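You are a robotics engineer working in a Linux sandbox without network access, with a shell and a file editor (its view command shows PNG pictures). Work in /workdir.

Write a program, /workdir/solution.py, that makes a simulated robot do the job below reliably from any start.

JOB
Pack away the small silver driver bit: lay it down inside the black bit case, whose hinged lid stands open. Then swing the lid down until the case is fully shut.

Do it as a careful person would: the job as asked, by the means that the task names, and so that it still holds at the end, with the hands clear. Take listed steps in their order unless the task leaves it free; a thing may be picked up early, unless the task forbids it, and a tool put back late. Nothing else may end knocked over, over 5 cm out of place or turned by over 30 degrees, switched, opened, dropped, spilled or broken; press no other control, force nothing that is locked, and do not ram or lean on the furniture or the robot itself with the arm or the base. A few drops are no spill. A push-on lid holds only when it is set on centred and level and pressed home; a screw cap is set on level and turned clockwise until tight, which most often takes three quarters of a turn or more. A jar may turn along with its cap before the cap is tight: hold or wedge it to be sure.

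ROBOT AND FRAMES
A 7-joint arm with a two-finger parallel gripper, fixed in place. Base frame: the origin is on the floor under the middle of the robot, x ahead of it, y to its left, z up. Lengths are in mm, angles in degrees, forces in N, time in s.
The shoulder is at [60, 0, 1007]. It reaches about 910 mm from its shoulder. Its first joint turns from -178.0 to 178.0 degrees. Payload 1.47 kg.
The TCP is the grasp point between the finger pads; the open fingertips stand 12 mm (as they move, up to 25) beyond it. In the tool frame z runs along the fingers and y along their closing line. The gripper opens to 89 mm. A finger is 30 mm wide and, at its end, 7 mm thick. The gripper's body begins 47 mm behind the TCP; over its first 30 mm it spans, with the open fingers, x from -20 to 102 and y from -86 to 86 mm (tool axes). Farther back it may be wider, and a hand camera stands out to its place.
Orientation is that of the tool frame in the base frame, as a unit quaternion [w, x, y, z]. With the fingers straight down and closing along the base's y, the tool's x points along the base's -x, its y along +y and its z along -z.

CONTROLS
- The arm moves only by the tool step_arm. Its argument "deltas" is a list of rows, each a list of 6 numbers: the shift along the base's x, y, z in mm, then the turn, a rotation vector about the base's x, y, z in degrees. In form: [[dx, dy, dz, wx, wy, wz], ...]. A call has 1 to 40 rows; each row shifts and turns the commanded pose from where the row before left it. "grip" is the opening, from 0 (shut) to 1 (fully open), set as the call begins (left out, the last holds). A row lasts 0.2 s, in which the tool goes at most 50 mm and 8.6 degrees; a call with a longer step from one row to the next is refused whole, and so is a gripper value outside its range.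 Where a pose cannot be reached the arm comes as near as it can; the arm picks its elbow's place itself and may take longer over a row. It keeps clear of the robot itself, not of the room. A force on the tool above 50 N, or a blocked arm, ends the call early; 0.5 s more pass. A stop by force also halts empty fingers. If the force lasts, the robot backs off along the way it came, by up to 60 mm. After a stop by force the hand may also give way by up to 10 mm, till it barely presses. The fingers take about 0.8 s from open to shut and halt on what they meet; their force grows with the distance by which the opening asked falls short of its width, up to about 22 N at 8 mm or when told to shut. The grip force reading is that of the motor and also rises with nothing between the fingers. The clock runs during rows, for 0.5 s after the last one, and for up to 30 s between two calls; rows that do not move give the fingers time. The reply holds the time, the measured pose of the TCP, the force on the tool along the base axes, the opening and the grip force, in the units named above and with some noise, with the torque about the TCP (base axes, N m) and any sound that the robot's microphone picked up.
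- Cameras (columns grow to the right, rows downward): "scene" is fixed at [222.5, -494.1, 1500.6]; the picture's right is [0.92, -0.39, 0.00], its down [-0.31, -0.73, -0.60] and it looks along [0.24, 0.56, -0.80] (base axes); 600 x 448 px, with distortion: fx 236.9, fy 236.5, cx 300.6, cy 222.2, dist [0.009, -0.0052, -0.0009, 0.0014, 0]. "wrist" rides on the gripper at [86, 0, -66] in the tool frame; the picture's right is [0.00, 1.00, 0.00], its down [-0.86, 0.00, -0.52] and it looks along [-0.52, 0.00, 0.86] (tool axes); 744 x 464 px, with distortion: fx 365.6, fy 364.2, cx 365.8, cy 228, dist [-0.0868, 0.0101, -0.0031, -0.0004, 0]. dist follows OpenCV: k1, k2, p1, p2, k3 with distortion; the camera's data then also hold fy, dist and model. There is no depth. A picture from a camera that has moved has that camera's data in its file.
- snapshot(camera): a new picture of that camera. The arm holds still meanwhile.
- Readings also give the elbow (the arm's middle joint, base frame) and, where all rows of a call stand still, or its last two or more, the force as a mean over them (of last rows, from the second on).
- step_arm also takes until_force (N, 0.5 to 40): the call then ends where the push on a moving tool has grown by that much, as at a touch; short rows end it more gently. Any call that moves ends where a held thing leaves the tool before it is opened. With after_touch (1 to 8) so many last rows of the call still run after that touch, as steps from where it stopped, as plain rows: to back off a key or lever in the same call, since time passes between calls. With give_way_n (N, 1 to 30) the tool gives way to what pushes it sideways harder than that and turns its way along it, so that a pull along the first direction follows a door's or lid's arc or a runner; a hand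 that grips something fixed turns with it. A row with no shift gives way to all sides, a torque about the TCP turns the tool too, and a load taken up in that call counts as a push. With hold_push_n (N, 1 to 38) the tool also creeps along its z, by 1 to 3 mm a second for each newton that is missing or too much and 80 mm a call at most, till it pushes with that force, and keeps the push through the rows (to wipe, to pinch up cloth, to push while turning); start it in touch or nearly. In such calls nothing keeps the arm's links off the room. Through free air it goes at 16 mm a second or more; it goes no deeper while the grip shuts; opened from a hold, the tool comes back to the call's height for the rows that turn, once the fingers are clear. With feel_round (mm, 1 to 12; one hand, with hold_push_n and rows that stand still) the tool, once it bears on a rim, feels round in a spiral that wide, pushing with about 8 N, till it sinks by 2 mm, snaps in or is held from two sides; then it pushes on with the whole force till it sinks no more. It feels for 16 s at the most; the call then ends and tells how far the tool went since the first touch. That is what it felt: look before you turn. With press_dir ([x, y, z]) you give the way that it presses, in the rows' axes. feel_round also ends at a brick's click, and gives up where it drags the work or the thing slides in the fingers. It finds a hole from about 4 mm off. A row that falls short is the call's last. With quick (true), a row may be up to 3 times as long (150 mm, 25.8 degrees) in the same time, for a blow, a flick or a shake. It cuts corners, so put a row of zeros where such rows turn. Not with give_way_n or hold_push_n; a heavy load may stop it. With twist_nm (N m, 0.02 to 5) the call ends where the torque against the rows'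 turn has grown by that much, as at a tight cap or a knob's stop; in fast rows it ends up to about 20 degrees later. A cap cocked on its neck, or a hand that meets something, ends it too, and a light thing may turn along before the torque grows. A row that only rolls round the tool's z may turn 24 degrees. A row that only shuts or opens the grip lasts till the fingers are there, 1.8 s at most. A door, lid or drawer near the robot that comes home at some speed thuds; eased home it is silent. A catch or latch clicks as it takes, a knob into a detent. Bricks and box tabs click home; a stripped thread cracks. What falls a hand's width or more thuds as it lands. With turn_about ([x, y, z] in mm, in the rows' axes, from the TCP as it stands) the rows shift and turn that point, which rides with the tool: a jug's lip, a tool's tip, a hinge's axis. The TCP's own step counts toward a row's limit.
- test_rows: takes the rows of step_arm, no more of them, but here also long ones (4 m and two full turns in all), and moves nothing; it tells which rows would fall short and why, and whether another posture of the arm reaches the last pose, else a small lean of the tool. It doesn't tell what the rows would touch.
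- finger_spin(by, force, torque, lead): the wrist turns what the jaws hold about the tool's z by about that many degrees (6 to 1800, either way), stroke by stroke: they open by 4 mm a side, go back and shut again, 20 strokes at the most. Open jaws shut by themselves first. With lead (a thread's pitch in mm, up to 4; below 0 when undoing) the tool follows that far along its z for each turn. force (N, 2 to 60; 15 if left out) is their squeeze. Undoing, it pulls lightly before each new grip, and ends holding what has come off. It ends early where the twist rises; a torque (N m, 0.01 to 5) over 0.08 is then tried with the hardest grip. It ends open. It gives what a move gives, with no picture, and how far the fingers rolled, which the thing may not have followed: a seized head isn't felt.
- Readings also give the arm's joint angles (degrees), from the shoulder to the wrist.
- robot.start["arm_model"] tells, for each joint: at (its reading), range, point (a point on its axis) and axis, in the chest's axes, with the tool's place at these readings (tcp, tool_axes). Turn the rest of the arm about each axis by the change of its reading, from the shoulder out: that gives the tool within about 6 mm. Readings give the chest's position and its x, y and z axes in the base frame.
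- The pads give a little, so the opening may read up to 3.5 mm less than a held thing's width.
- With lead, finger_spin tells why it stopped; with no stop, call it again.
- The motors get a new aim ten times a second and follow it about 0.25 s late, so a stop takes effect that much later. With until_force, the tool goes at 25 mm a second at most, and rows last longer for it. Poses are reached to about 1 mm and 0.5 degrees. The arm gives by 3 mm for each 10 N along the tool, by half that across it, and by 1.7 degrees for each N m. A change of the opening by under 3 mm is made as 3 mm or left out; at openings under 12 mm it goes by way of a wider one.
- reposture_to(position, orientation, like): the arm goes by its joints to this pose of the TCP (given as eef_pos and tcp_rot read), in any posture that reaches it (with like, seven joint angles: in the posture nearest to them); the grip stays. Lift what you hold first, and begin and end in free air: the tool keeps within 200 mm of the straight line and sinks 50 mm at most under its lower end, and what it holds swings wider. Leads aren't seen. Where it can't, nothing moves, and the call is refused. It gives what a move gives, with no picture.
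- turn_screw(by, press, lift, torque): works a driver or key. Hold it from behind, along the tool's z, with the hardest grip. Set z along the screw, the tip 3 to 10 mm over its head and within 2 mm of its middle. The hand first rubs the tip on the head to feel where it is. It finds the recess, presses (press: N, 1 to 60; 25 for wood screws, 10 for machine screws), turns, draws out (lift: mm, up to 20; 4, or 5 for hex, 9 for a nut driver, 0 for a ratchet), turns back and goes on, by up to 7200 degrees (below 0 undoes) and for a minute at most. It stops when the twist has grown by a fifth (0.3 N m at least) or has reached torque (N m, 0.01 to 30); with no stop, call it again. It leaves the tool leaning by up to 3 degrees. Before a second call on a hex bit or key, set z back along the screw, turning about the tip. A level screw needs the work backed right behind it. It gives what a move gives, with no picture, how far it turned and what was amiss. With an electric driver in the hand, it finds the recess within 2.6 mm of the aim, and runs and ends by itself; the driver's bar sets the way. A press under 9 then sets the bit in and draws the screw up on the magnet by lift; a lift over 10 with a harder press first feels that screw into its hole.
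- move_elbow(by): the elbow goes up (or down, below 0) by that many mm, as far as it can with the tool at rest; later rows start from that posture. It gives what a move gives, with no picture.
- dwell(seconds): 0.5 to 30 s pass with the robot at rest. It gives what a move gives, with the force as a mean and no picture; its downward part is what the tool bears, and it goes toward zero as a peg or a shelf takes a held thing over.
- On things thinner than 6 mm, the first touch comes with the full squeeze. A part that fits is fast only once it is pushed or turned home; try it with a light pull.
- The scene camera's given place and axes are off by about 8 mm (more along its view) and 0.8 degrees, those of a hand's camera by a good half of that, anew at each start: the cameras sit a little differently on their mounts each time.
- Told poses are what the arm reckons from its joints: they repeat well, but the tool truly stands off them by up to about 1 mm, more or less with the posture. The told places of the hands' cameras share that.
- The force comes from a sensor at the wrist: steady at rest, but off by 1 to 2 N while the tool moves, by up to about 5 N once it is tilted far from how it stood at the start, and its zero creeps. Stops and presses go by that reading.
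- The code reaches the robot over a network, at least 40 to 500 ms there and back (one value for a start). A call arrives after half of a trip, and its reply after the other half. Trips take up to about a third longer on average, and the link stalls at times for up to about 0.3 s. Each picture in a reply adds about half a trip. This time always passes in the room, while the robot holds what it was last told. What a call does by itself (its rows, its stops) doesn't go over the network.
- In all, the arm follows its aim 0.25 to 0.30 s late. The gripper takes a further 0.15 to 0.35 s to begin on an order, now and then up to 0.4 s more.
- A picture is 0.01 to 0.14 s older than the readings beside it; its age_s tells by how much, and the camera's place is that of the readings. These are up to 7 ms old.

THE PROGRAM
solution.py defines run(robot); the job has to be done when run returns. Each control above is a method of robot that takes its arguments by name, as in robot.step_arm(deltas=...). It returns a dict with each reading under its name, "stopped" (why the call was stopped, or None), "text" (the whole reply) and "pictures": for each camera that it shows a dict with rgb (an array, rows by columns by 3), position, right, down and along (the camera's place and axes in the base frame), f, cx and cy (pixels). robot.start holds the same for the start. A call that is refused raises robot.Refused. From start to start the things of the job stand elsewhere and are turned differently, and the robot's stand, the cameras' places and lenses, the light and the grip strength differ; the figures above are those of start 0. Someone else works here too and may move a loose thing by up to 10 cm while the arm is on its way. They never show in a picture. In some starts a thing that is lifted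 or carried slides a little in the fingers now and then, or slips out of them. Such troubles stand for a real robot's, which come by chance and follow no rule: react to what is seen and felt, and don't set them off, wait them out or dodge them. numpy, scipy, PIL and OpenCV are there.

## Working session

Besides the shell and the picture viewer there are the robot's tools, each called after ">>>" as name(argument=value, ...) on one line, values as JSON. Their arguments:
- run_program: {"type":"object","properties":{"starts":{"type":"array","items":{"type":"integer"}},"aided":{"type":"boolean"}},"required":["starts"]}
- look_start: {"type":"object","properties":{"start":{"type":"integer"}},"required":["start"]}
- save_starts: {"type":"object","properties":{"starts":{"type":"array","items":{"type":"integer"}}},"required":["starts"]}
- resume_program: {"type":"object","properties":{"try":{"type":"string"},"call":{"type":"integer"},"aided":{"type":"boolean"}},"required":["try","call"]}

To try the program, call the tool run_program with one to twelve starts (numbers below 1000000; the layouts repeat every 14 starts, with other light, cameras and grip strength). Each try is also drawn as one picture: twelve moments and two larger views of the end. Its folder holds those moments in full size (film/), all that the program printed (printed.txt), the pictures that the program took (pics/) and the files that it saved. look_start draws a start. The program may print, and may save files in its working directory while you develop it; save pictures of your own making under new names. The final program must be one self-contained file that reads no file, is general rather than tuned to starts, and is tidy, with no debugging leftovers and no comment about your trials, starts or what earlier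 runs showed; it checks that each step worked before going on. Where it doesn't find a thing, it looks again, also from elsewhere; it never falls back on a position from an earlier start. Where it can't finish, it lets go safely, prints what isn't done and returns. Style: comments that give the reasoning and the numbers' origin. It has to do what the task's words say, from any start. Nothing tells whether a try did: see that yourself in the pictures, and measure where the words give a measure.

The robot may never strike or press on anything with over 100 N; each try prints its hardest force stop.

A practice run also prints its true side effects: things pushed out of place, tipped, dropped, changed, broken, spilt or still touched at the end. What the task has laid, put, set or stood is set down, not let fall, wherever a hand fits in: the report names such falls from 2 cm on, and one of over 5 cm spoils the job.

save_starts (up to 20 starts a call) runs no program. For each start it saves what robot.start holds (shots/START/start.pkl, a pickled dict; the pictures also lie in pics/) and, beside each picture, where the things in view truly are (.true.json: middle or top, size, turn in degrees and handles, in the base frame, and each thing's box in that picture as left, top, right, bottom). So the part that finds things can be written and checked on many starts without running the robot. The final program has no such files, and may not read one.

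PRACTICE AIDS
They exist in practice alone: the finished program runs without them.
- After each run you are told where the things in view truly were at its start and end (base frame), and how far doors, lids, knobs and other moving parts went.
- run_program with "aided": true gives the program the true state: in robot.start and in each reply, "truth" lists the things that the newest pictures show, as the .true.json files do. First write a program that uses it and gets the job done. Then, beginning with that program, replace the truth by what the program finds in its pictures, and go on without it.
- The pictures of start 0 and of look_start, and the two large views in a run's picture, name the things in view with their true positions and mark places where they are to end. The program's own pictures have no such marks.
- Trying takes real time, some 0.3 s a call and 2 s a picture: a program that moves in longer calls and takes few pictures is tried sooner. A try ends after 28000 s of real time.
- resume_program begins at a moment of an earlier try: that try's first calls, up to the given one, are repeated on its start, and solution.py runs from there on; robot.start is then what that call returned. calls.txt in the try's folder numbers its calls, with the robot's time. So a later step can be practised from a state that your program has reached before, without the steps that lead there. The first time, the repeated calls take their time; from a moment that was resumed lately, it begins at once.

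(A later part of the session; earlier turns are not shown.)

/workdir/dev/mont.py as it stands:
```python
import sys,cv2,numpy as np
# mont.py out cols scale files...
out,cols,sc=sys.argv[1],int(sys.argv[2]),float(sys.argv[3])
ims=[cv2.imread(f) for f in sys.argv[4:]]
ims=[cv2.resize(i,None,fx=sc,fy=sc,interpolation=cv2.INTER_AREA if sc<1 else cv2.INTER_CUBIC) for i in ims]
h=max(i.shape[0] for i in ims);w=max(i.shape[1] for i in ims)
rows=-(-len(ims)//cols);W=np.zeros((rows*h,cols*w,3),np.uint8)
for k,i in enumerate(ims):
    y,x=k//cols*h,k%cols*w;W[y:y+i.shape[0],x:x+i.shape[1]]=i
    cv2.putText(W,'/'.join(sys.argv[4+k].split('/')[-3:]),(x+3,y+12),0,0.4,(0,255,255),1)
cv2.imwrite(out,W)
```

>>> run_program(starts=[28,29,30,31,32,33,34], aided=true)

```text
start 28: the program ran to its end; ended at 42 s after 19 calls; force stops 0; side effects: none; picture: runs/005_start28/film.png
truly, at the start (base frame, mm): driver bit middle [582.0, -453.0, 918.0], turned 85.0 degrees; bit case top [490.0, -371.0, 919.0], turned 37.0 degrees; bit case lid middle [456.0, -326.0, 1016.0], turned to 90.1 degrees (shut 0.0, open 105.0)
truly, at the end (base frame, mm): driver bit middle [582.0, -453.0, 918.0], turned 85.0 degrees; bit case top [490.0, -371.0, 919.0], turned 37.0 degrees; bit case lid middle [456.0, -326.0, 1016.0], turned to 90.1 degrees (shut 0.0, open 105.0); bit case middle [490.0, -371.0, 940.0], turned 37.0 degrees; pack five release button middle [331.0, -527.0, 982.0], slid to -0.0 (shut 0.0, open 4.0); battery charger middle [492.0, -554.0, 944.0], turned -135.0 degrees; hand sander middle [733.0, -370.0, 984.0], turned -130.0 degrees; drill guide middle [650.0, -601.0, 974.0], turned -135.0 degrees; timber wedge middle [670.0, -235.0, 944.0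], turned -131.0 degrees; battery pack middle [290.0, -561.0, 990.0], turned -140.0 degrees; pack four release button middle [321.0, -522.0, 948.0], slid to -0.0 (shut 0.0, open 4.0); flat carpenter pencil middle [555.0, -718.0, 1007.0], turned -135.0 degrees; battery pack middle [286.0, -562.0, 940.0], turned -131.0 degrees
truly, parts that move: bit case lid turns from 0 (shut) to 105 (open) degrees: 90.1 at the start, 90.1 to 90.1 on the way, 90.1 at the end; router bit turns from 0 (shut) to 360 (open) degrees: 0 at the start, 0 to 0 on the way, 0 at the end; router switch slides from 0 (shut) to 12 (open) mm: 0 at the start, 0 to 0 on the way, 0 at the end; pack one release button slides from 0 (shut) to 4 (open) mm: -0 at the start, -0 to -0 on the way, -0 at the end; spray trigger turns from 0 (shut) to 20 (open) degrees: -0 at the start, -0 to -0 on the way, -0 at the end; pack five release button slides from 0 (shut) to 4 (open) mm: -0 at the start, -0 to -0 on the way, -0 at the end; pack four release button slides from 0 (shut) to 4 (open) mm: -0 at the start, -0 to -0 on the way, -0 at the end

start 29: the program ran to its end; ended at 26 s after 18 calls; force stops 0; side effects: none; picture: runs/005_start29/film.png
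truly, at the start (base frame, mm): driver bit middle [423.0, -462.0, 918.0], turned -7.0 degrees; bit case top [517.0, -375.0, 919.0], turned -23.0 degrees; bit case lid middle [539.0, -323.0, 1016.0], turned to 90.1 degrees (shut 0.0, open 105.0); spray trigger middle [238.0, -625.0, 1155.0], turned to -0.0 degrees (shut 0.0, open 20.0)
truly, at the end (base frame, mm): driver bit middle [423.0, -462.0, 918.0], turned -7.0 degrees; bit case top [517.0, -375.0, 919.0], turned -23.0 degrees; bit case lid middle [539.0, -323.0, 1016.0], turned to 90.1 degrees (shut 0.0, open 105.0); pack five release button middle [402.0, -527.0, 982.0], slid to -0.0 (shut 0.0, open 4.0); spray trigger middle [238.0, -625.0, 1155.0], turned to -0.0 degrees (shut 0.0, open 20.0); battery pack middle [361.0, -561.0, 990.0], turned -140.0 degrees; bit case middle [517.0, -375.0, 940.0], turned -23.0 degrees; pack four release button middle [392.0, -522.0, 948.0], slid to -0.0 (shut 0.0, open 4.0); battery charger middle [563.0, -554.0, 944.0], turned -135.0 degrees; battery pack middle [357.0, -562.0, 940.0], turned -131.0 degrees; drill guide middle [721.0, -601.0, 974.0], turned -135.0 degrees; spray bottle middle [211.0, -652.0, 1062.0], turned -135.0 degrees
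truly, parts that move: bit case lid turns from 0 (shut) to 105 (open) degrees: 90.1 at the start, 90.1 to 90.1 on the way, 90.1 at the end; spray trigger turns from 0 (shut) to 20 (open) degrees: -0 at the start, -0 to -0 on the way, -0 at the end; router bit turns from 0 (shut) to 360 (open) degrees: 0 at the start, 0 to 0 on the way, 0 at the end; pack five release button slides from 0 (shut) to 4 (open) mm: -0 at the start, -0 to -0 on the way, -0 at the end; pack four release button slides from 0 (shut) to 4 (open) mm: -0 at the start, -0 to -0 on the way, -0 at the end; router switch slides from 0 (shut) to 12 (open) mm: 0 at the start, 0 to 0 on the way, 0 at the end; pack one release button slides from 0 (shut) to 4 (open) mm: -0 at the start, -0 to -0 on the way, -0 at the end

start 30: the program ran to its end; ended at 22 s after 18 calls; force stops 0; side effects: none; picture: runs/005_start30/film.png
truly, at the start (base frame, mm): driver bit middle [330.0, -483.0, 918.0], turned 98.0 degrees; bit case top [530.0, -361.0, 919.0], turned -40.0 degrees; bit case lid middle [567.0, -317.0, 1016.0], turned to 90.1 degrees (shut 0.0, open 105.0); spray trigger middle [203.0, -660.0, 1155.0], turned to -0.0 degrees (shut 0.0, open 20.0)
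truly, at the end (base frame, mm): driver bit middle [330.0, -483.0, 918.0], turned 98.0 degrees; bit case top [530.0, -361.0, 919.0], turned -40.0 degrees; bit case lid middle [567.0, -317.0, 1016.0], turned to 90.1 degrees (shut 0.0, open 105.0); pack five release button middle [366.0, -562.0, 982.0], slid to -0.0 (shut 0.0, open 4.0); battery pack middle [326.0, -596.0, 990.0], turned -140.0 degrees; pack four release button middle [356.0, -558.0, 948.0], slid to -0.0 (shut 0.0, open 4.0); bit case middle [530.0, -361.0, 940.0], turned -40.0 degrees; battery charger middle [527.0, -590.0, 944.0], turned -135.0 degrees; battery pack middle [322.0, -598.0, 940.0], turned -131.0 degrees; drill guide middle [686.0, -637.0, 974.0], turned -135.0 degrees
truly, parts that move: bit case lid turns from 0 (shut) to 105 (open) degrees: 90.1 at the start, 90.1 to 90.1 on the way, 90.1 at the end; spray trigger turns from 0 (shut) to 20 (open) degrees: -0 at the start, -0 to -0 on the way, -0 at the end; pack four release button slides from 0 (shut) to 4 (open) mm: -0 at the start, -0 to -0 on the way, -0 at the end; router switch slides from 0 (shut) to 12 (open) mm: 0 at the start, 0 to 0 on the way, 0 at the end; pack one release button slides from 0 (shut) to 4 (open) mm: -0 at the start, -0 to -0 on the way, -0 at the end; pack five release button slides from 0 (shut) to 4 (open) mm: -0 at the start, -0 to -0 on the way, -0 at the end

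start 31: the program ran to its end; ended at 26 s after 18 calls; force stops 0; side effects: none; picture: runs/005_start31/film.png
truly, at the start (base frame, mm): driver bit middle [361.0, -375.0, 918.0], turned 103.0 degrees; bit case top [513.0, -309.0, 919.0], turned -77.0 degrees; bit case lid middle [568.0, -296.0, 1016.0], turned to 90.1 degrees (shut 0.0, open 105.0)
truly, at the end (base frame, mm): driver bit middle [361.0, -375.0, 918.0], turned 103.0 degrees; bit case top [513.0, -309.0, 919.0], turned -77.0 degrees; bit case lid middle [568.0, -296.0, 1016.0], turned to 90.1 degrees (shut 0.0, open 105.0); pack five release button middle [366.0, -492.0, 982.0], slid to -0.0 (shut 0.0, open 4.0); bit case middle [513.0, -309.0, 940.0], turned -77.0 degrees; battery pack middle [326.0, -526.0, 990.0], turned -140.0 degrees; pack four release button middle [356.0, -487.0, 948.0], slid to -0.0 (shut 0.0, open 4.0); battery charger middle [527.0, -519.0, 944.0], turned -135.0 degrees; battery pack middle [322.0, -527.0, 940.0], turned -131.0 degrees; timber wedge middle [705.0, -200.0, 944.0], turned -131.0 degrees; drill guide middle [686.0, -566.0, 974.0], turned -135.0 degrees
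truly, parts that move: bit case lid turns from 0 (shut) to 105 (open) degrees: 90.1 at the start, 90.1 to 90.1 on the way, 90.1 at the end; pack five release button slides from 0 (shut) to 4 (open) mm: -0 at the start, -0 to -0 on the way, -0 at the end; pack four release button slides from 0 (shut) to 4 (open) mm: -0 at the start, -0 to -0 on the way, -0 at the end; spray trigger turns from 0 (shut) to 20 (open) degrees: -0 at the start, -0 to -0 on the way, -0 at the end

start 32: the program ran to its end; ended at 26 s after 18 calls; force stops 0; side effects: none; picture: runs/005_start32/film.png
truly, at the start (base frame, mm): driver bit middle [481.0, -526.0, 918.0], turned 34.0 degrees; bit case top [521.0, -337.0, 919.0], turned -135.0 degrees; bit case lid middle [561.0, -378.0, 1016.0], turned to 90.1 degrees (shut 0.0, open 105.0); spray trigger middle [238.0, -625.0, 1155.0], turned to -0.0 degrees (shut 0.0, open 20.0); pack five release button middle [402.0, -527.0, 982.0], slid to -0.0 (shut 0.0, open 4.0); battery pack middle [361.0, -561.0, 990.0], turned -140.0 degrees; pack four release button middle [392.0, -522.0, 948.0], slid to -0.0 (shut 0.0, open 4.0); battery pack middle [357.0, -562.0, 940.0], turned -131.0 degrees; bit case middle [521.0, -337.0, 940.0], turned -135.0 degrees; spray bottle middle [211.0, -652.0, 1062.0], turned -135.0 degrees; battery charger middle [563.0, -554.0, 944.0], turned -135.0 degrees
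truly, at the end (base frame, mm): driver bit middle [481.0, -526.0, 918.0], turned 34.0 degrees; bit case top [521.0, -337.0, 919.0], turned -135.0 degrees; bit case lid middle [561.0, -378.0, 1016.0], turned to 90.1 degrees (shut 0.0, open 105.0); pack five release button middle [402.0, -527.0, 982.0], slid to -0.0 (shut 0.0, open 4.0); battery pack middle [361.0, -561.0, 990.0], turned -140.0 degrees; spray trigger middle [238.0, -625.0, 1155.0], turned to -0.0 degrees (shut 0.0, open 20.0); bit case middle [521.0, -337.0, 940.0], turned -135.0 degrees; pack four release button middle [392.0, -522.0, 948.0], slid to -0.0 (shut 0.0, open 4.0); battery charger middle [563.0, -554.0, 944.0], turned -135.0 degrees; battery pack middle [357.0, -562.0, 940.0], turned -131.0 degrees; drill guide middle [721.0, -601.0, 974.0], turned -135.0 degrees; flat carpenter pencil middle [626.0, -718.0, 1007.0], turned -135.0 degrees; spray bottle middle [211.0, -652.0, 1062.0], turned -135.0 degrees; hand sander middle [804.0, -370.0, 984.0], turned -130.0 degrees
truly, parts that move: bit case lid turns from 0 (shut) to 105 (open) degrees: 90.1 at the start, 90.1 to 90.1 on the way, 90.1 at the end; spray trigger turns from 0 (shut) to 20 (open) degrees: -0 at the start, -0 to -0 on the way, -0 at the end; pack five release button slides from 0 (shut) to 4 (open) mm: -0 at the start, -0 to -0 on the way, -0 at the end; pack four release button slides from 0 (shut) to 4 (open) mm: -0 at the start, -0 to -0 on the way, -0 at the end; router switch slides from 0 (shut) to 12 (open) mm: 0 at the start, 0 to 0 on the way, 0 at the end; pack one release button slides from 0 (shut) to 4 (open) mm: -0 at the start, -0 to -0 on the way, -0 at the end

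start 33: the program ran to its end; ended at 24 s after 18 calls; force stops 0; side effects: none; picture: runs/005_start33/film.png
truly, at the start (base frame, mm): driver bit middle [468.0, -451.0, 918.0], turned 156.0 degrees; bit case top [523.0, -293.0, 919.0], turned -69.0 degrees; bit case lid middle [575.0, -273.0, 1016.0], turned to 90.1 degrees (shut 0.0, open 105.0); bit case middle [523.0, -293.0, 940.0], turned -69.0 degrees; pack five release button middle [366.0, -492.0, 982.0], slid to -0.0 (shut 0.0, open 4.0); pack four release button middle [357.0, -487.0, 948.0], slid to -0.0 (shut 0.0, open 4.0); timber wedge middle [705.0, -200.0, 944.0], turned -131.0 degrees; battery pack middle [326.0, -526.0, 990.0], turned -140.0 degrees
truly, at the end (base frame, mm): driver bit middle [468.0, -451.0, 918.0], turned 156.0 degrees; bit case top [523.0, -293.0, 919.0], turned -69.0 degrees; bit case lid middle [575.0, -273.0, 1016.0], turned to 90.1 degrees (shut 0.0, open 105.0); pack five release button middle [366.0, -492.0, 982.0], slid to -0.0 (shut 0.0, open 4.0); bit case middle [523.0, -293.0, 940.0], turned -69.0 degrees; battery pack middle [326.0, -526.0, 990.0], turned -140.0 degrees; battery charger middle [527.0, -519.0, 944.0], turned -135.0 degrees; pack four release button middle [357.0, -487.0, 948.0], slid to -0.0 (shut 0.0, open 4.0); drill guide middle [686.0, -566.0, 974.0], turned -135.0 degrees; battery pack middle [322.0, -527.0, 940.0], turned -131.0 degrees; hand sander middle [768.0, -335.0, 984.0], turned -130.0 degrees; flat carpenter pencil middle [590.0, -683.0, 1007.0], turned -135.0 degrees; timber wedge middle [705.0, -200.0, 944.0], turned -131.0 degrees
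truly, parts that move: bit case lid turns from 0 (shut) to 105 (open) degrees: 90.1 at the start, 90.1 to 90.1 on the way, 90.1 at the end; pack five release button slides from 0 (shut) to 4 (open) mm: -0 at the start, -0 to -0 on the way, -0 at the end; pack four release button slides from 0 (shut) to 4 (open) mm: -0 at the start, -0 to -0 on the way, -0 at the end; router bit turns from 0 (shut) to 360 (open) degrees: 0 at the start, 0 to 0 on the way, 0 at the end; spray trigger turns from 0 (shut) to 20 (open) degrees: -0 at the start, -0 to -0 on the way, -0 at the end; router switch slides from 0 (shut) to 12 (open) mm: 0 at the start, 0 to 0 on the way, 0 at the end

start 34: the program ran to its end; ended at 28 s after 18 calls; force stops 0; side effects: none; picture: runs/005_start34/film.png
truly, at the start (base frame, mm): driver bit middle [403.0, -397.0, 918.0], turned 44.0 degrees; bit case top [563.0, -314.0, 919.0], turned -121.0 degrees; bit case lid middle [611.0, -343.0, 1016.0], turned to 90.0 degrees (shut 0.0, open 105.0); spray trigger middle [274.0, -589.0, 1155.0], turned to -0.0 degrees (shut 0.0, open 20.0); spray bottle middle [246.0, -617.0, 1062.0], turned -135.0 degrees; battery pack middle [396.0, -526.0, 990.0], turned -140.0 degrees; pack four release button middle [427.0, -487.0, 948.0], slid to -0.0 (shut 0.0, open 4.0); battery pack middle [392.0, -527.0, 940.0], turned -131.0 degrees
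truly, at the end (base frame, mm): driver bit middle [403.0, -397.0, 918.0], turned 44.0 degrees; bit case top [563.0, -314.0, 919.0], turned -121.0 degrees; bit case lid middle [611.0, -343.0, 1016.0], turned to 90.0 degrees (shut 0.0, open 105.0); pack five release button middle [437.0, -492.0, 982.0], slid to -0.0 (shut 0.0, open 4.0); spray trigger middle [274.0, -589.0, 1155.0], turned to -0.0 degrees (shut 0.0, open 20.0); battery pack middle [396.0, -526.0, 990.0], turned -140.0 degrees; bit case middle [563.0, -314.0, 940.0], turned -121.0 degrees; pack four release button middle [427.0, -487.0, 948.0], slid to -0.0 (shut 0.0, open 4.0); battery charger middle [598.0, -519.0, 944.0], turned -135.0 degrees; battery pack middle [392.0, -527.0, 940.0], turned -131.0 degrees; spray bottle middle [246.0, -617.0, 1062.0], turned -135.0 degrees
truly, parts that move: bit case lid turns from 0 (shut) to 105 (open) degrees: 90 at the start, 90 to 90 on the way, 90 at the end; spray trigger turns from 0 (shut) to 20 (open) degrees: -0 at the start, -0 to -0 on the way, -0 at the end; pack four release button slides from 0 (shut) to 4 (open) mm: -0 at the start, -0 to -0 on the way, -0 at the end; router bit turns from 0 (shut) to 360 (open) degrees: 0 at the start, 0 to 0 on the way, 0 at the end; router switch slides from 0 (shut) to 12 (open) mm: 0 at the start, 0 to 0 on the way, 0 at the end; pack one release button slides from 0 (shut) to 4 (open) mm: -0 at the start, -0 to -0 on the way, -0 at the end; pack five release button slides from 0 (shut) to 4 (open) mm: -0 at the start, -0 to -0 on the way, -0 at the end
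```

```bash
cd /workdir; cat runs/005_*/printed.txt; python3 dev/mont.py /tmp/a.png 2 0.9 $(ls runs/005_start32/pics/*wrist.png | tail -8)
```

```text
(no output)
```

View /tmp/a.png

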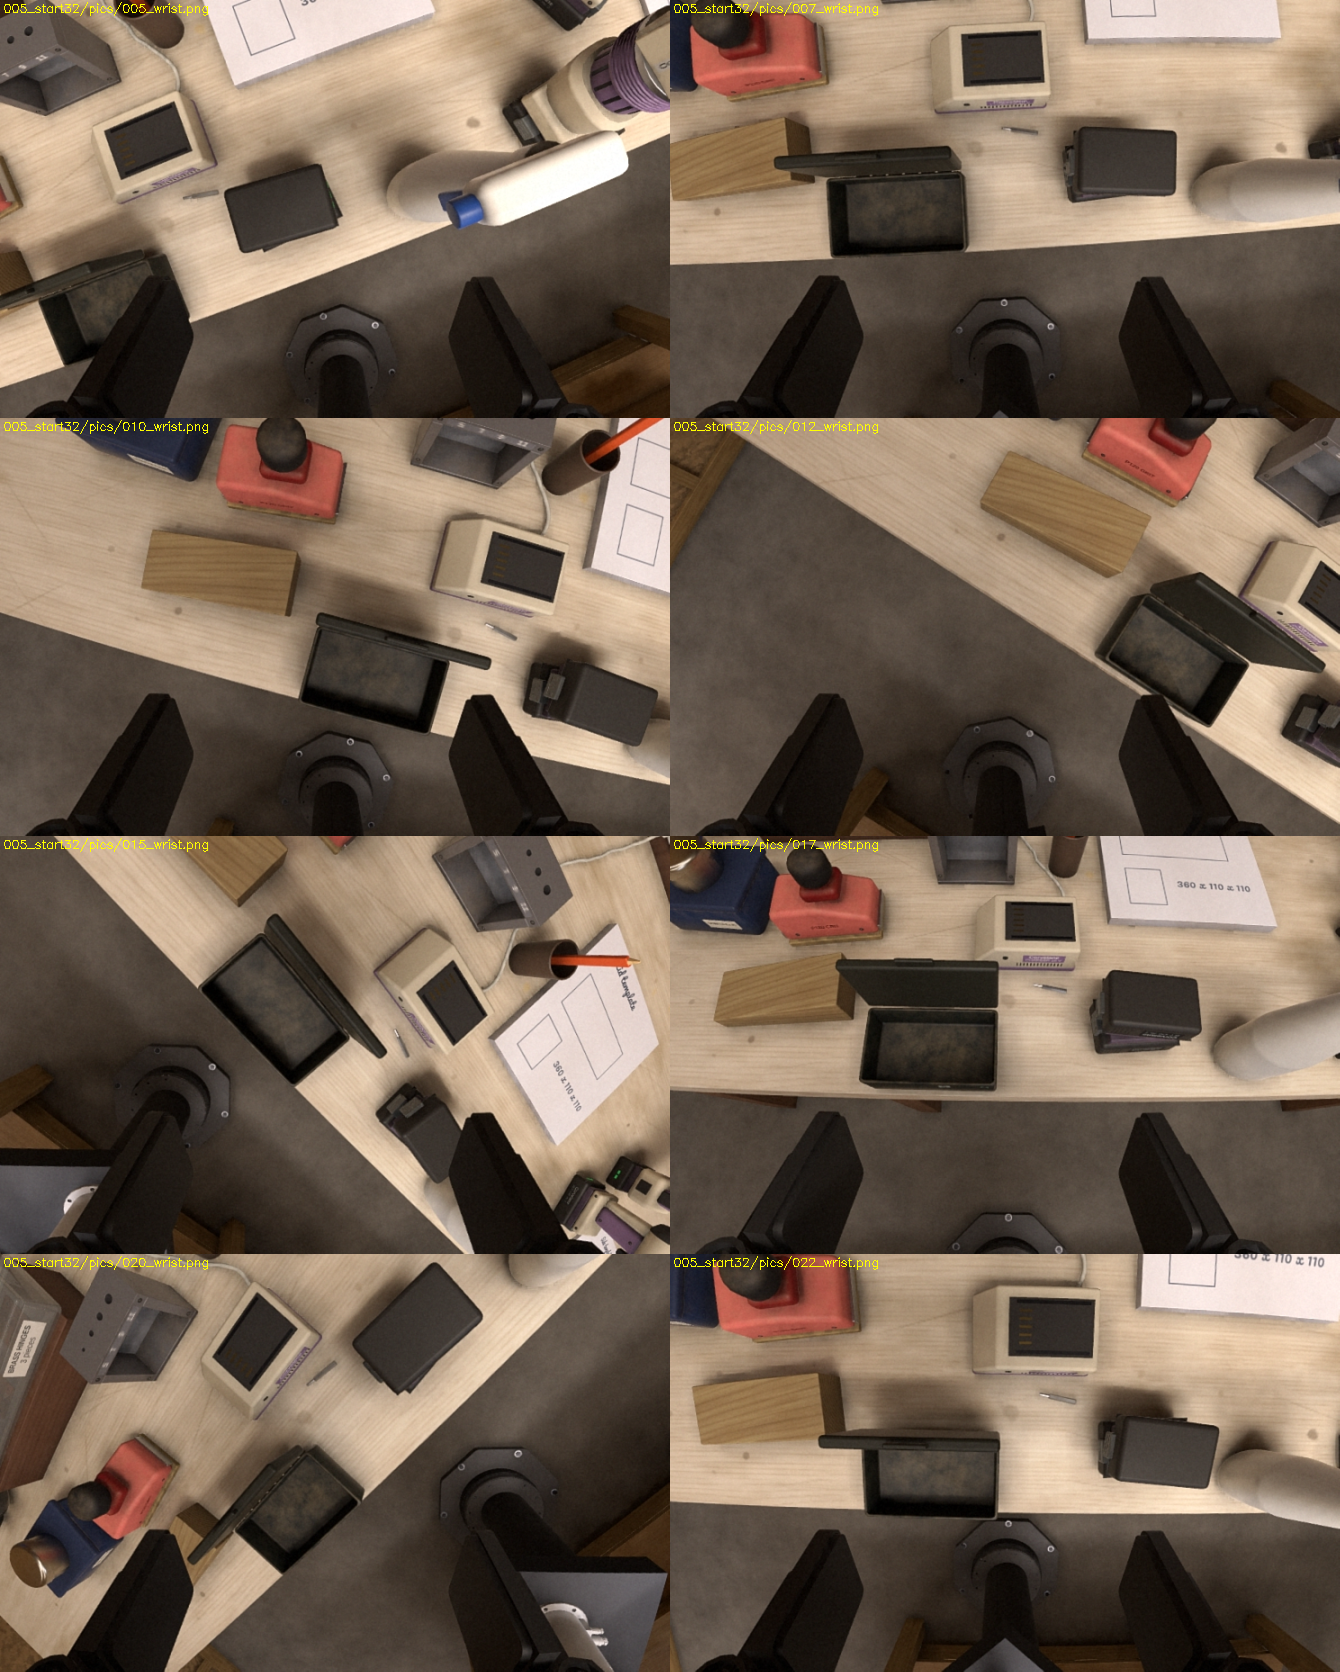

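>>> run_program(starts=[35,36,37,38,39,40,41], aided=true)

```text
start 35: the program ran to its end; ended at 39 s after 18 calls; force stops 0; side effects: none; picture: runs/006_start35/film.png
truly, at the start (base frame, mm): driver bit middle [434.0, -377.0, 918.0], turned -133.0 degrees; bit case top [603.0, -384.0, 919.0], turned 131.0 degrees; bit case lid middle [561.0, -421.0, 1016.0], turned to 90.1 degrees (shut 0.0, open 105.0)
truly, at the end (base frame, mm): driver bit middle [434.0, -377.0, 918.0], turned -133.0 degrees; bit case top [603.0, -384.0, 919.0], turned 131.0 degrees; bit case lid middle [561.0, -421.0, 1016.0], turned to 90.1 degrees (shut 0.0, open 105.0); pack five release button middle [366.0, -492.0, 982.0], slid to -0.0 (shut 0.0, open 4.0); bit case middle [603.0, -384.0, 940.0], turned 131.0 degrees; battery charger middle [527.0, -519.0, 944.0], turned -135.0 degrees; battery pack middle [326.0, -526.0, 990.0], turned -140.0 degrees; pack four release button middle [357.0, -487.0, 948.0], slid to -0.0 (shut 0.0, open 4.0); drill guide middle [686.0, -566.0, 974.0], turned -135.0 degrees; hand sander middle [768.0, -335.0, 984.0], turned -130.0 degrees; battery pack middle [322.0, -527.0, 940.0], turned -131.0 degrees; timber wedge middle [705.0, -200.0, 944.0], turned -131.0 degrees; flat carpenter pencil middle [590.0, -683.0, 1007.0], turned -135.0 degrees
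truly, parts that move: bit case lid turns from 0 (shut) to 105 (open) degrees: 90.1 at the start, 90.1 to 90.1 on the way, 90.1 at the end; spray trigger turns from 0 (shut) to 20 (open) degrees: -0 at the start, -0 to -0 on the way, -0 at the end; pack five release button slides from 0 (shut) to 4 (open) mm: -0 at the start, -0 to -0 on the way, -0 at the end; pack four release button slides from 0 (shut) to 4 (open) mm: -0 at the start, -0 to -0 on the way, -0 at the end

start 36: the program ran to its end; ended at 29 s after 18 calls; force stops 0; side effects: none; picture: runs/006_start36/film.png
truly, at the start (base frame, mm): driver bit middle [621.0, -190.0, 918.0], turned -165.0 degrees; bit case top [671.0, 40.0, 919.0], turned 91.0 degrees; bit case lid middle [614.0, 38.0, 1016.0], turned to 90.1 degrees (shut 0.0, open 105.0)
truly, at the end (base frame, mm): driver bit middle [621.0, -190.0, 918.0], turned -165.0 degrees; bit case top [671.0, 40.0, 919.0], turned 91.0 degrees; bit case lid middle [614.0, 38.0, 1016.0], turned to 90.1 degrees (shut 0.0, open 105.0); spray trigger middle [660.0, -323.0, 1155.0], turned to -0.0 degrees (shut 0.0, open 20.0); pack five release button middle [707.0, -139.0, 982.0], slid to -0.0 (shut 0.0, open 4.0); battery pack middle [702.0, -192.0, 990.0], turned -95.0 degrees; pack four release button middle [696.0, -142.0, 948.0], slid to -0.0 (shut 0.0, open 4.0); battery pack middle [700.0, -195.0, 940.0], turned -86.0 degrees; bit case middle [671.0, 40.0, 940.0], turned 91.0 degrees; battery charger middle [840.0, -44.0, 944.0], turned -90.0 degrees; spray bottle middle [660.0, -362.0, 1062.0], turned -90.0 degrees; flat carpenter pencil middle [1000.0, -116.0, 1007.0], turned -90.0 degrees
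truly, parts that move: bit case lid turns from 0 (shut) to 105 (open) degrees: 90.1 at the start, 90.1 to 90.1 on the way, 90.1 at the end; spray trigger turns from 0 (shut) to 20 (open) degrees: -0 at the start, -0 to -0 on the way, -0 at the end; pack five release button slides from 0 (shut) to 4 (open) mm: -0 at the start, -0 to -0 on the way, -0 at the end; pack four release button slides from 0 (shut) to 4 (open) mm: -0 at the start, -0 to -0 on the way, -0 at the end; pack one release button slides from 0 (shut) to 4 (open) mm: -0 at the start, -0 to -0 on the way, -0 at the end; router switch slides from 0 (shut) to 12 (open) mm: 0 at the start, 0 to 0 on the way, 0 at the end

start 37: the program ran to its end; ended at 30 s after 18 calls; force stops 0; side effects: none; picture: runs/006_start37/film.png
truly, at the start (base frame, mm): driver bit middle [407.0, -512.0, 918.0], turned -78.0 degrees; bit case top [492.0, -385.0, 919.0], turned -121.0 degrees; bit case lid middle [540.0, -414.0, 1016.0], turned to 90.0 degrees (shut 0.0, open 105.0); bit case middle [492.0, -385.0, 940.0], turned -121.0 degrees; pack five release button middle [366.0, -562.0, 982.0], slid to -0.0 (shut 0.0, open 4.0); pack four release button middle [357.0, -558.0, 948.0], slid to -0.0 (shut 0.0, open 4.0); battery pack middle [326.0, -596.0, 990.0], turned -140.0 degrees; spray trigger middle [203.0, -660.0, 1155.0], turned to -0.0 degrees (shut 0.0, open 20.0); battery pack middle [322.0, -598.0, 940.0], turned -131.0 degrees
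truly, at the end (base frame, mm): driver bit middle [407.0, -512.0, 918.0], turned -78.0 degrees; bit case top [492.0, -385.0, 919.0], turned -121.0 degrees; bit case lid middle [540.0, -414.0, 1016.0], turned to 90.0 degrees (shut 0.0, open 105.0); pack five release button middle [366.0, -562.0, 982.0], slid to -0.0 (shut 0.0, open 4.0); battery pack middle [326.0, -596.0, 990.0], turned -140.0 degrees; spray trigger middle [203.0, -660.0, 1155.0], turned to -0.0 degrees (shut 0.0, open 20.0); bit case middle [492.0, -385.0, 940.0], turned -121.0 degrees; pack four release button middle [357.0, -558.0, 948.0], slid to -0.0 (shut 0.0, open 4.0); battery charger middle [527.0, -590.0, 944.0], turned -135.0 degrees; battery pack middle [322.0, -598.0, 940.0], turned -131.0 degrees; drill guide middle [686.0, -636.0, 974.0], turned -135.0 degrees; flat carpenter pencil middle [590.0, -753.0, 1007.0], turned -135.0 degrees; spray bottle middle [176.0, -687.0, 1062.0], turned -135.0 degrees
truly, parts that move: bit case lid turns from 0 (shut) to 105 (open) degrees: 90 at the start, 90 to 90 on the way, 90 at the end; pack five release button slides from 0 (shut) to 4 (open) mm: -0 at the start, -0 to -0 on the way, -0 at the end; pack four release button slides from 0 (shut) to 4 (open) mm: -0 at the start, -0 to -0 on the way, -0 at the end; spray trigger turns from 0 (shut) to 20 (open) degrees: -0 at the start, -0 to -0 on the way, -0 at the end; router switch slides from 0 (shut) to 12 (open) mm: 0 at the start, 0 to 0 on the way, 0 at the end; pack one release button slides from 0 (shut) to 4 (open) mm: -0 at the start, -0 to -0 on the way, -0 at the end

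start 38: the program ran to its end; ended at 24 s after 18 calls; force stops 0; side effects: none; picture: runs/006_start38/film.png
truly, at the start (base frame, mm): driver bit middle [453.0, -427.0, 918.0], turned 105.0 degrees; bit case top [584.0, -370.0, 919.0], turned 134.0 degrees; bit case lid middle [543.0, -410.0, 1016.0], turned to 90.1 degrees (shut 0.0, open 105.0); spray trigger middle [238.0, -625.0, 1155.0], turned to -0.0 degrees (shut 0.0, open 20.0); battery pack middle [361.0, -561.0, 990.0], turned -140.0 degrees; pack five release button middle [402.0, -527.0, 982.0], slid to -0.0 (shut 0.0, open 4.0); spray bottle middle [211.0, -652.0, 1062.0], turned -135.0 degrees; pack four release button middle [392.0, -522.0, 948.0], slid to -0.0 (shut 0.0, open 4.0); battery pack middle [357.0, -562.0, 940.0], turned -131.0 degrees
truly, at the end (base frame, mm): driver bit middle [453.0, -427.0, 918.0], turned 105.0 degrees; bit case top [584.0, -370.0, 919.0], turned 134.0 degrees; bit case lid middle [543.0, -410.0, 1016.0], turned to 90.1 degrees (shut 0.0, open 105.0); pack five release button middle [402.0, -527.0, 982.0], slid to -0.0 (shut 0.0, open 4.0); bit case middle [584.0, -370.0, 940.0], turned 134.0 degrees; battery pack middle [361.0, -561.0, 990.0], turned -140.0 degrees; pack four release button middle [392.0, -522.0, 948.0], slid to -0.0 (shut 0.0, open 4.0); battery charger middle [563.0, -554.0, 944.0], turned -135.0 degrees; spray trigger middle [238.0, -625.0, 1155.0], turned to -0.0 degrees (shut 0.0, open 20.0); battery pack middle [357.0, -562.0, 940.0], turned -131.0 degrees; drill guide middle [721.0, -601.0, 974.0], turned -135.0 degrees; timber wedge middle [741.0, -235.0, 944.0], turned -131.0 degrees; hand sander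 middle [804.0, -370.0, 984.0], turned -130.0 degrees; flat carpenter pencil middle [626.0, -718.0, 1007.0], turned -135.0 degrees
truly, parts that move: bit case lid turns from 0 (shut) to 105 (open) degrees: 90.1 at the start, 90.1 to 90.1 on the way, 90.1 at the end; spray trigger turns from 0 (shut) to 20 (open) degrees: -0 at the start, -0 to -0 on the way, -0 at the end; pack five release button slides from 0 (shut) to 4 (open) mm: -0 at the start, -0 to -0 on the way, -0 at the end; pack four release button slides from 0 (shut) to 4 (open) mm: -0 at the start, -0 to -0 on the way, -0 at the end; pack one release button slides from 0 (shut) to 4 (open) mm: -0 at the start, -0 to -0 on the way, -0 at the end; router switch slides from 0 (shut) to 12 (open) mm: 0 at the start, 0 to 0 on the way, 0 at the end

start 39: the program ran to its end; ended at 26 s after 18 calls; force stops 0; side effects: none; picture: runs/006_start39/film.png
truly, at the start (base frame, mm): driver bit middle [456.0, -520.0, 918.0], turned -114.0 degrees; bit case top [482.0, -372.0, 919.0], turned 48.0 degrees; bit case lid middle [440.0, -334.0, 1016.0], turned to 90.1 degrees (shut 0.0, open 105.0); bit case middle [482.0, -372.0, 940.0], turned 48.0 degrees; pack five release button middle [402.0, -527.0, 982.0], slid to -0.0 (shut 0.0, open 4.0); spray trigger middle [238.0, -625.0, 1155.0], turned to -0.0 degrees (shut 0.0, open 20.0); battery pack middle [361.0, -561.0, 990.0], turned -140.0 degrees; pack four release button middle [392.0, -522.0, 948.0], slid to -0.0 (shut 0.0, open 4.0)
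truly, at the end (base frame, mm): driver bit middle [456.0, -520.0, 918.0], turned -114.0 degrees; bit case top [482.0, -372.0, 919.0], turned 48.0 degrees; bit case lid middle [440.0, -334.0, 1016.0], turned to 90.1 degrees (shut 0.0, open 105.0); pack five release button middle [402.0, -527.0, 982.0], slid to -0.0 (shut 0.0, open 4.0); spray trigger middle [238.0, -625.0, 1155.0], turned to -0.0 degrees (shut 0.0, open 20.0); battery pack middle [361.0, -561.0, 990.0], turned -140.0 degrees; pack four release button middle [392.0, -522.0, 948.0], slid to -0.0 (shut 0.0, open 4.0); bit case middle [482.0, -372.0, 940.0], turned 48.0 degrees; battery charger middle [563.0, -554.0, 944.0], turned -135.0 degrees; battery pack middle [357.0, -562.0, 940.0], turned -131.0 degrees; spray bottle middle [211.0, -652.0, 1062.0], turned -135.0 degrees; flat carpenter pencil middle [626.0, -718.0, 1007.0], turned -135.0 degrees; drill guide middle [721.0, -601.0, 974.0], turned -135.0 degrees
truly, parts that move: bit case lid turns from 0 (shut) to 105 (open) degrees: 90.1 at the start, 90.1 to 90.1 on the way, 90.1 at the end; pack five release button slides from 0 (shut) to 4 (open) mm: -0 at the start, -0 to -0 on the way, -0 at the end; spray trigger turns from 0 (shut) to 20 (open) degrees: -0 at the start, -0 to -0 on the way, -0 at the end; pack four release button slides from 0 (shut) to 4 (open) mm: -0 at the start, -0 to -0 on the way, -0 at the end; router bit turns from 0 (shut) to 360 (open) degrees: 0 at the start, 0 to 0 on the way, 0 at the end; router switch slides from 0 (shut) to 12 (open) mm: 0 at the start, 0 to 0 on the way, 0 at the end; pack one release button slides from 0 (shut) to 4 (open) mm: -0 at the start, -0 to -0 on the way, -0 at the end

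start 40: the program ran to its end; ended at 30 s after 18 calls; force stops 0; side effects: none; picture: runs/006_start40/film.png
truly, at the start (base frame, mm): driver bit middle [447.0, -461.0, 918.0], turned -35.0 degrees; bit case top [549.0, -340.0, 919.0], turned -46.0 degrees; bit case lid middle [590.0, -300.0, 1016.0], turned to 90.1 degrees (shut 0.0, open 105.0); bit case middle [549.0, -340.0, 940.0], turned -46.0 degrees; timber wedge middle [705.0, -200.0, 944.0], turned -131.0 degrees
truly, at the end (base frame, mm): driver bit middle [447.0, -461.0, 918.0], turned -35.0 degrees; bit case top [549.0, -340.0, 919.0], turned -46.0 degrees; bit case lid middle [590.0, -300.0, 1016.0], turned to 90.1 degrees (shut 0.0, open 105.0); pack five release button middle [366.0, -492.0, 982.0], slid to -0.0 (shut 0.0, open 4.0); bit case middle [549.0, -340.0, 940.0], turned -46.0 degrees; battery pack middle [326.0, -526.0, 990.0], turned -140.0 degrees; battery charger middle [527.0, -519.0, 944.0], turned -135.0 degrees; pack four release button middle [357.0, -487.0, 948.0], slid to -0.0 (shut 0.0, open 4.0); spray trigger middle [203.0, -589.0, 1155.0], turned to -0.0 degrees (shut 0.0, open 20.0); battery pack middle [322.0, -527.0, 940.0], turned -131.0 degrees; drill guide middle [686.0, -566.0, 974.0], turned -135.0 degrees; flat carpenter pencil middle [590.0, -683.0, 1007.0], turned -135.0 degrees; hand sander middle [768.0, -335.0, 984.0], turned -130.0 degrees; timber wedge middle [705.0, -200.0, 944.0], turned -131.0 degrees; pencil cup middle [590.0, -683.0, 955.0], turned -135.0 degrees
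truly, parts that move: bit case lid turns from 0 (shut) to 105 (open) degrees: 90.1 at the start, 90.1 to 90.1 on the way, 90.1 at the end; pack five release button slides from 0 (shut) to 4 (open) mm: -0 at the start, -0 to -0 on the way, -0 at the end; pack four release button slides from 0 (shut) to 4 (open) mm: -0 at the start, -0 to -0 on the way, -0 at the end; spray trigger turns from 0 (shut) to 20 (open) degrees: -0 at the start, -0 to -0 on the way, -0 at the end; router bit turns from 0 (shut) to 360 (open) degrees: 0 at the start, 0 to 0 on the way, 0 at the end; router switch slides from 0 (shut) to 12 (open) mm: 0 at the start, 0 to 0 on the way, 0 at the end; pack one release button slides from 0 (shut) to 4 (open) mm: -0 at the start, -0 to -0 on the way, -0 at the end

start 41: the program ran to its end; ended at 25 s after 18 calls; force stops 0; side effects: none; picture: runs/006_start41/film.png
truly, at the start (base frame, mm): driver bit middle [337.0, -402.0, 918.0], turned -17.0 degrees; bit case top [492.0, -314.0, 919.0], turned -121.0 degrees; bit case lid middle [540.0, -343.0, 1016.0], turned to 90.0 degrees (shut 0.0, open 105.0); spray trigger middle [203.0, -589.0, 1155.0], turned to -0.0 degrees (shut 0.0, open 20.0); spray bottle middle [175.0, -617.0, 1062.0], turned -135.0 degrees; battery pack middle [326.0, -526.0, 990.0], turned -140.0 degrees
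truly, at the end (base frame, mm): driver bit middle [337.0, -402.0, 918.0], turned -17.0 degrees; bit case top [492.0, -314.0, 919.0], turned -121.0 degrees; bit case lid middle [540.0, -343.0, 1016.0], turned to 90.0 degrees (shut 0.0, open 105.0); pack five release button middle [366.0, -492.0, 982.0], slid to -0.0 (shut 0.0, open 4.0); spray trigger middle [203.0, -589.0, 1155.0], turned to -0.0 degrees (shut 0.0, open 20.0); battery pack middle [326.0, -526.0, 990.0], turned -140.0 degrees; bit case middle [492.0, -314.0, 940.0], turned -121.0 degrees; pack four release button middle [356.0, -487.0, 948.0], slid to -0.0 (shut 0.0, open 4.0); battery charger middle [527.0, -519.0, 944.0], turned -135.0 degrees; battery pack middle [322.0, -527.0, 940.0], turned -131.0 degrees; spray bottle middle [175.0, -617.0, 1062.0], turned -135.0 degrees
truly, parts that move: bit case lid turns from 0 (shut) to 105 (open) degrees: 90 at the start, 90 to 90 on the way, 90 at the end; spray trigger turns from 0 (shut) to 20 (open) degrees: -0 at the start, -0 to -0 on the way, -0 at the end; router switch slides from 0 (shut) to 12 (open) mm: 0 at the start, 0 to 0 on the way, 0 at the end; pack five release button slides from 0 (shut) to 4 (open) mm: -0 at the start, -0 to -0 on the way, -0 at the end; pack four release button slides from 0 (shut) to 4 (open) mm: -0 at the start, -0 to -0 on the way, -0 at the end; pack one release button slides from 0 (shut) to 4 (open) mm: -0 at the start, -0 to -0 on the way, -0 at the end; router bit turns from 0 (shut) to 360 (open) degrees: 0 at the start, 0 to 0 on the way, 0 at the end
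```

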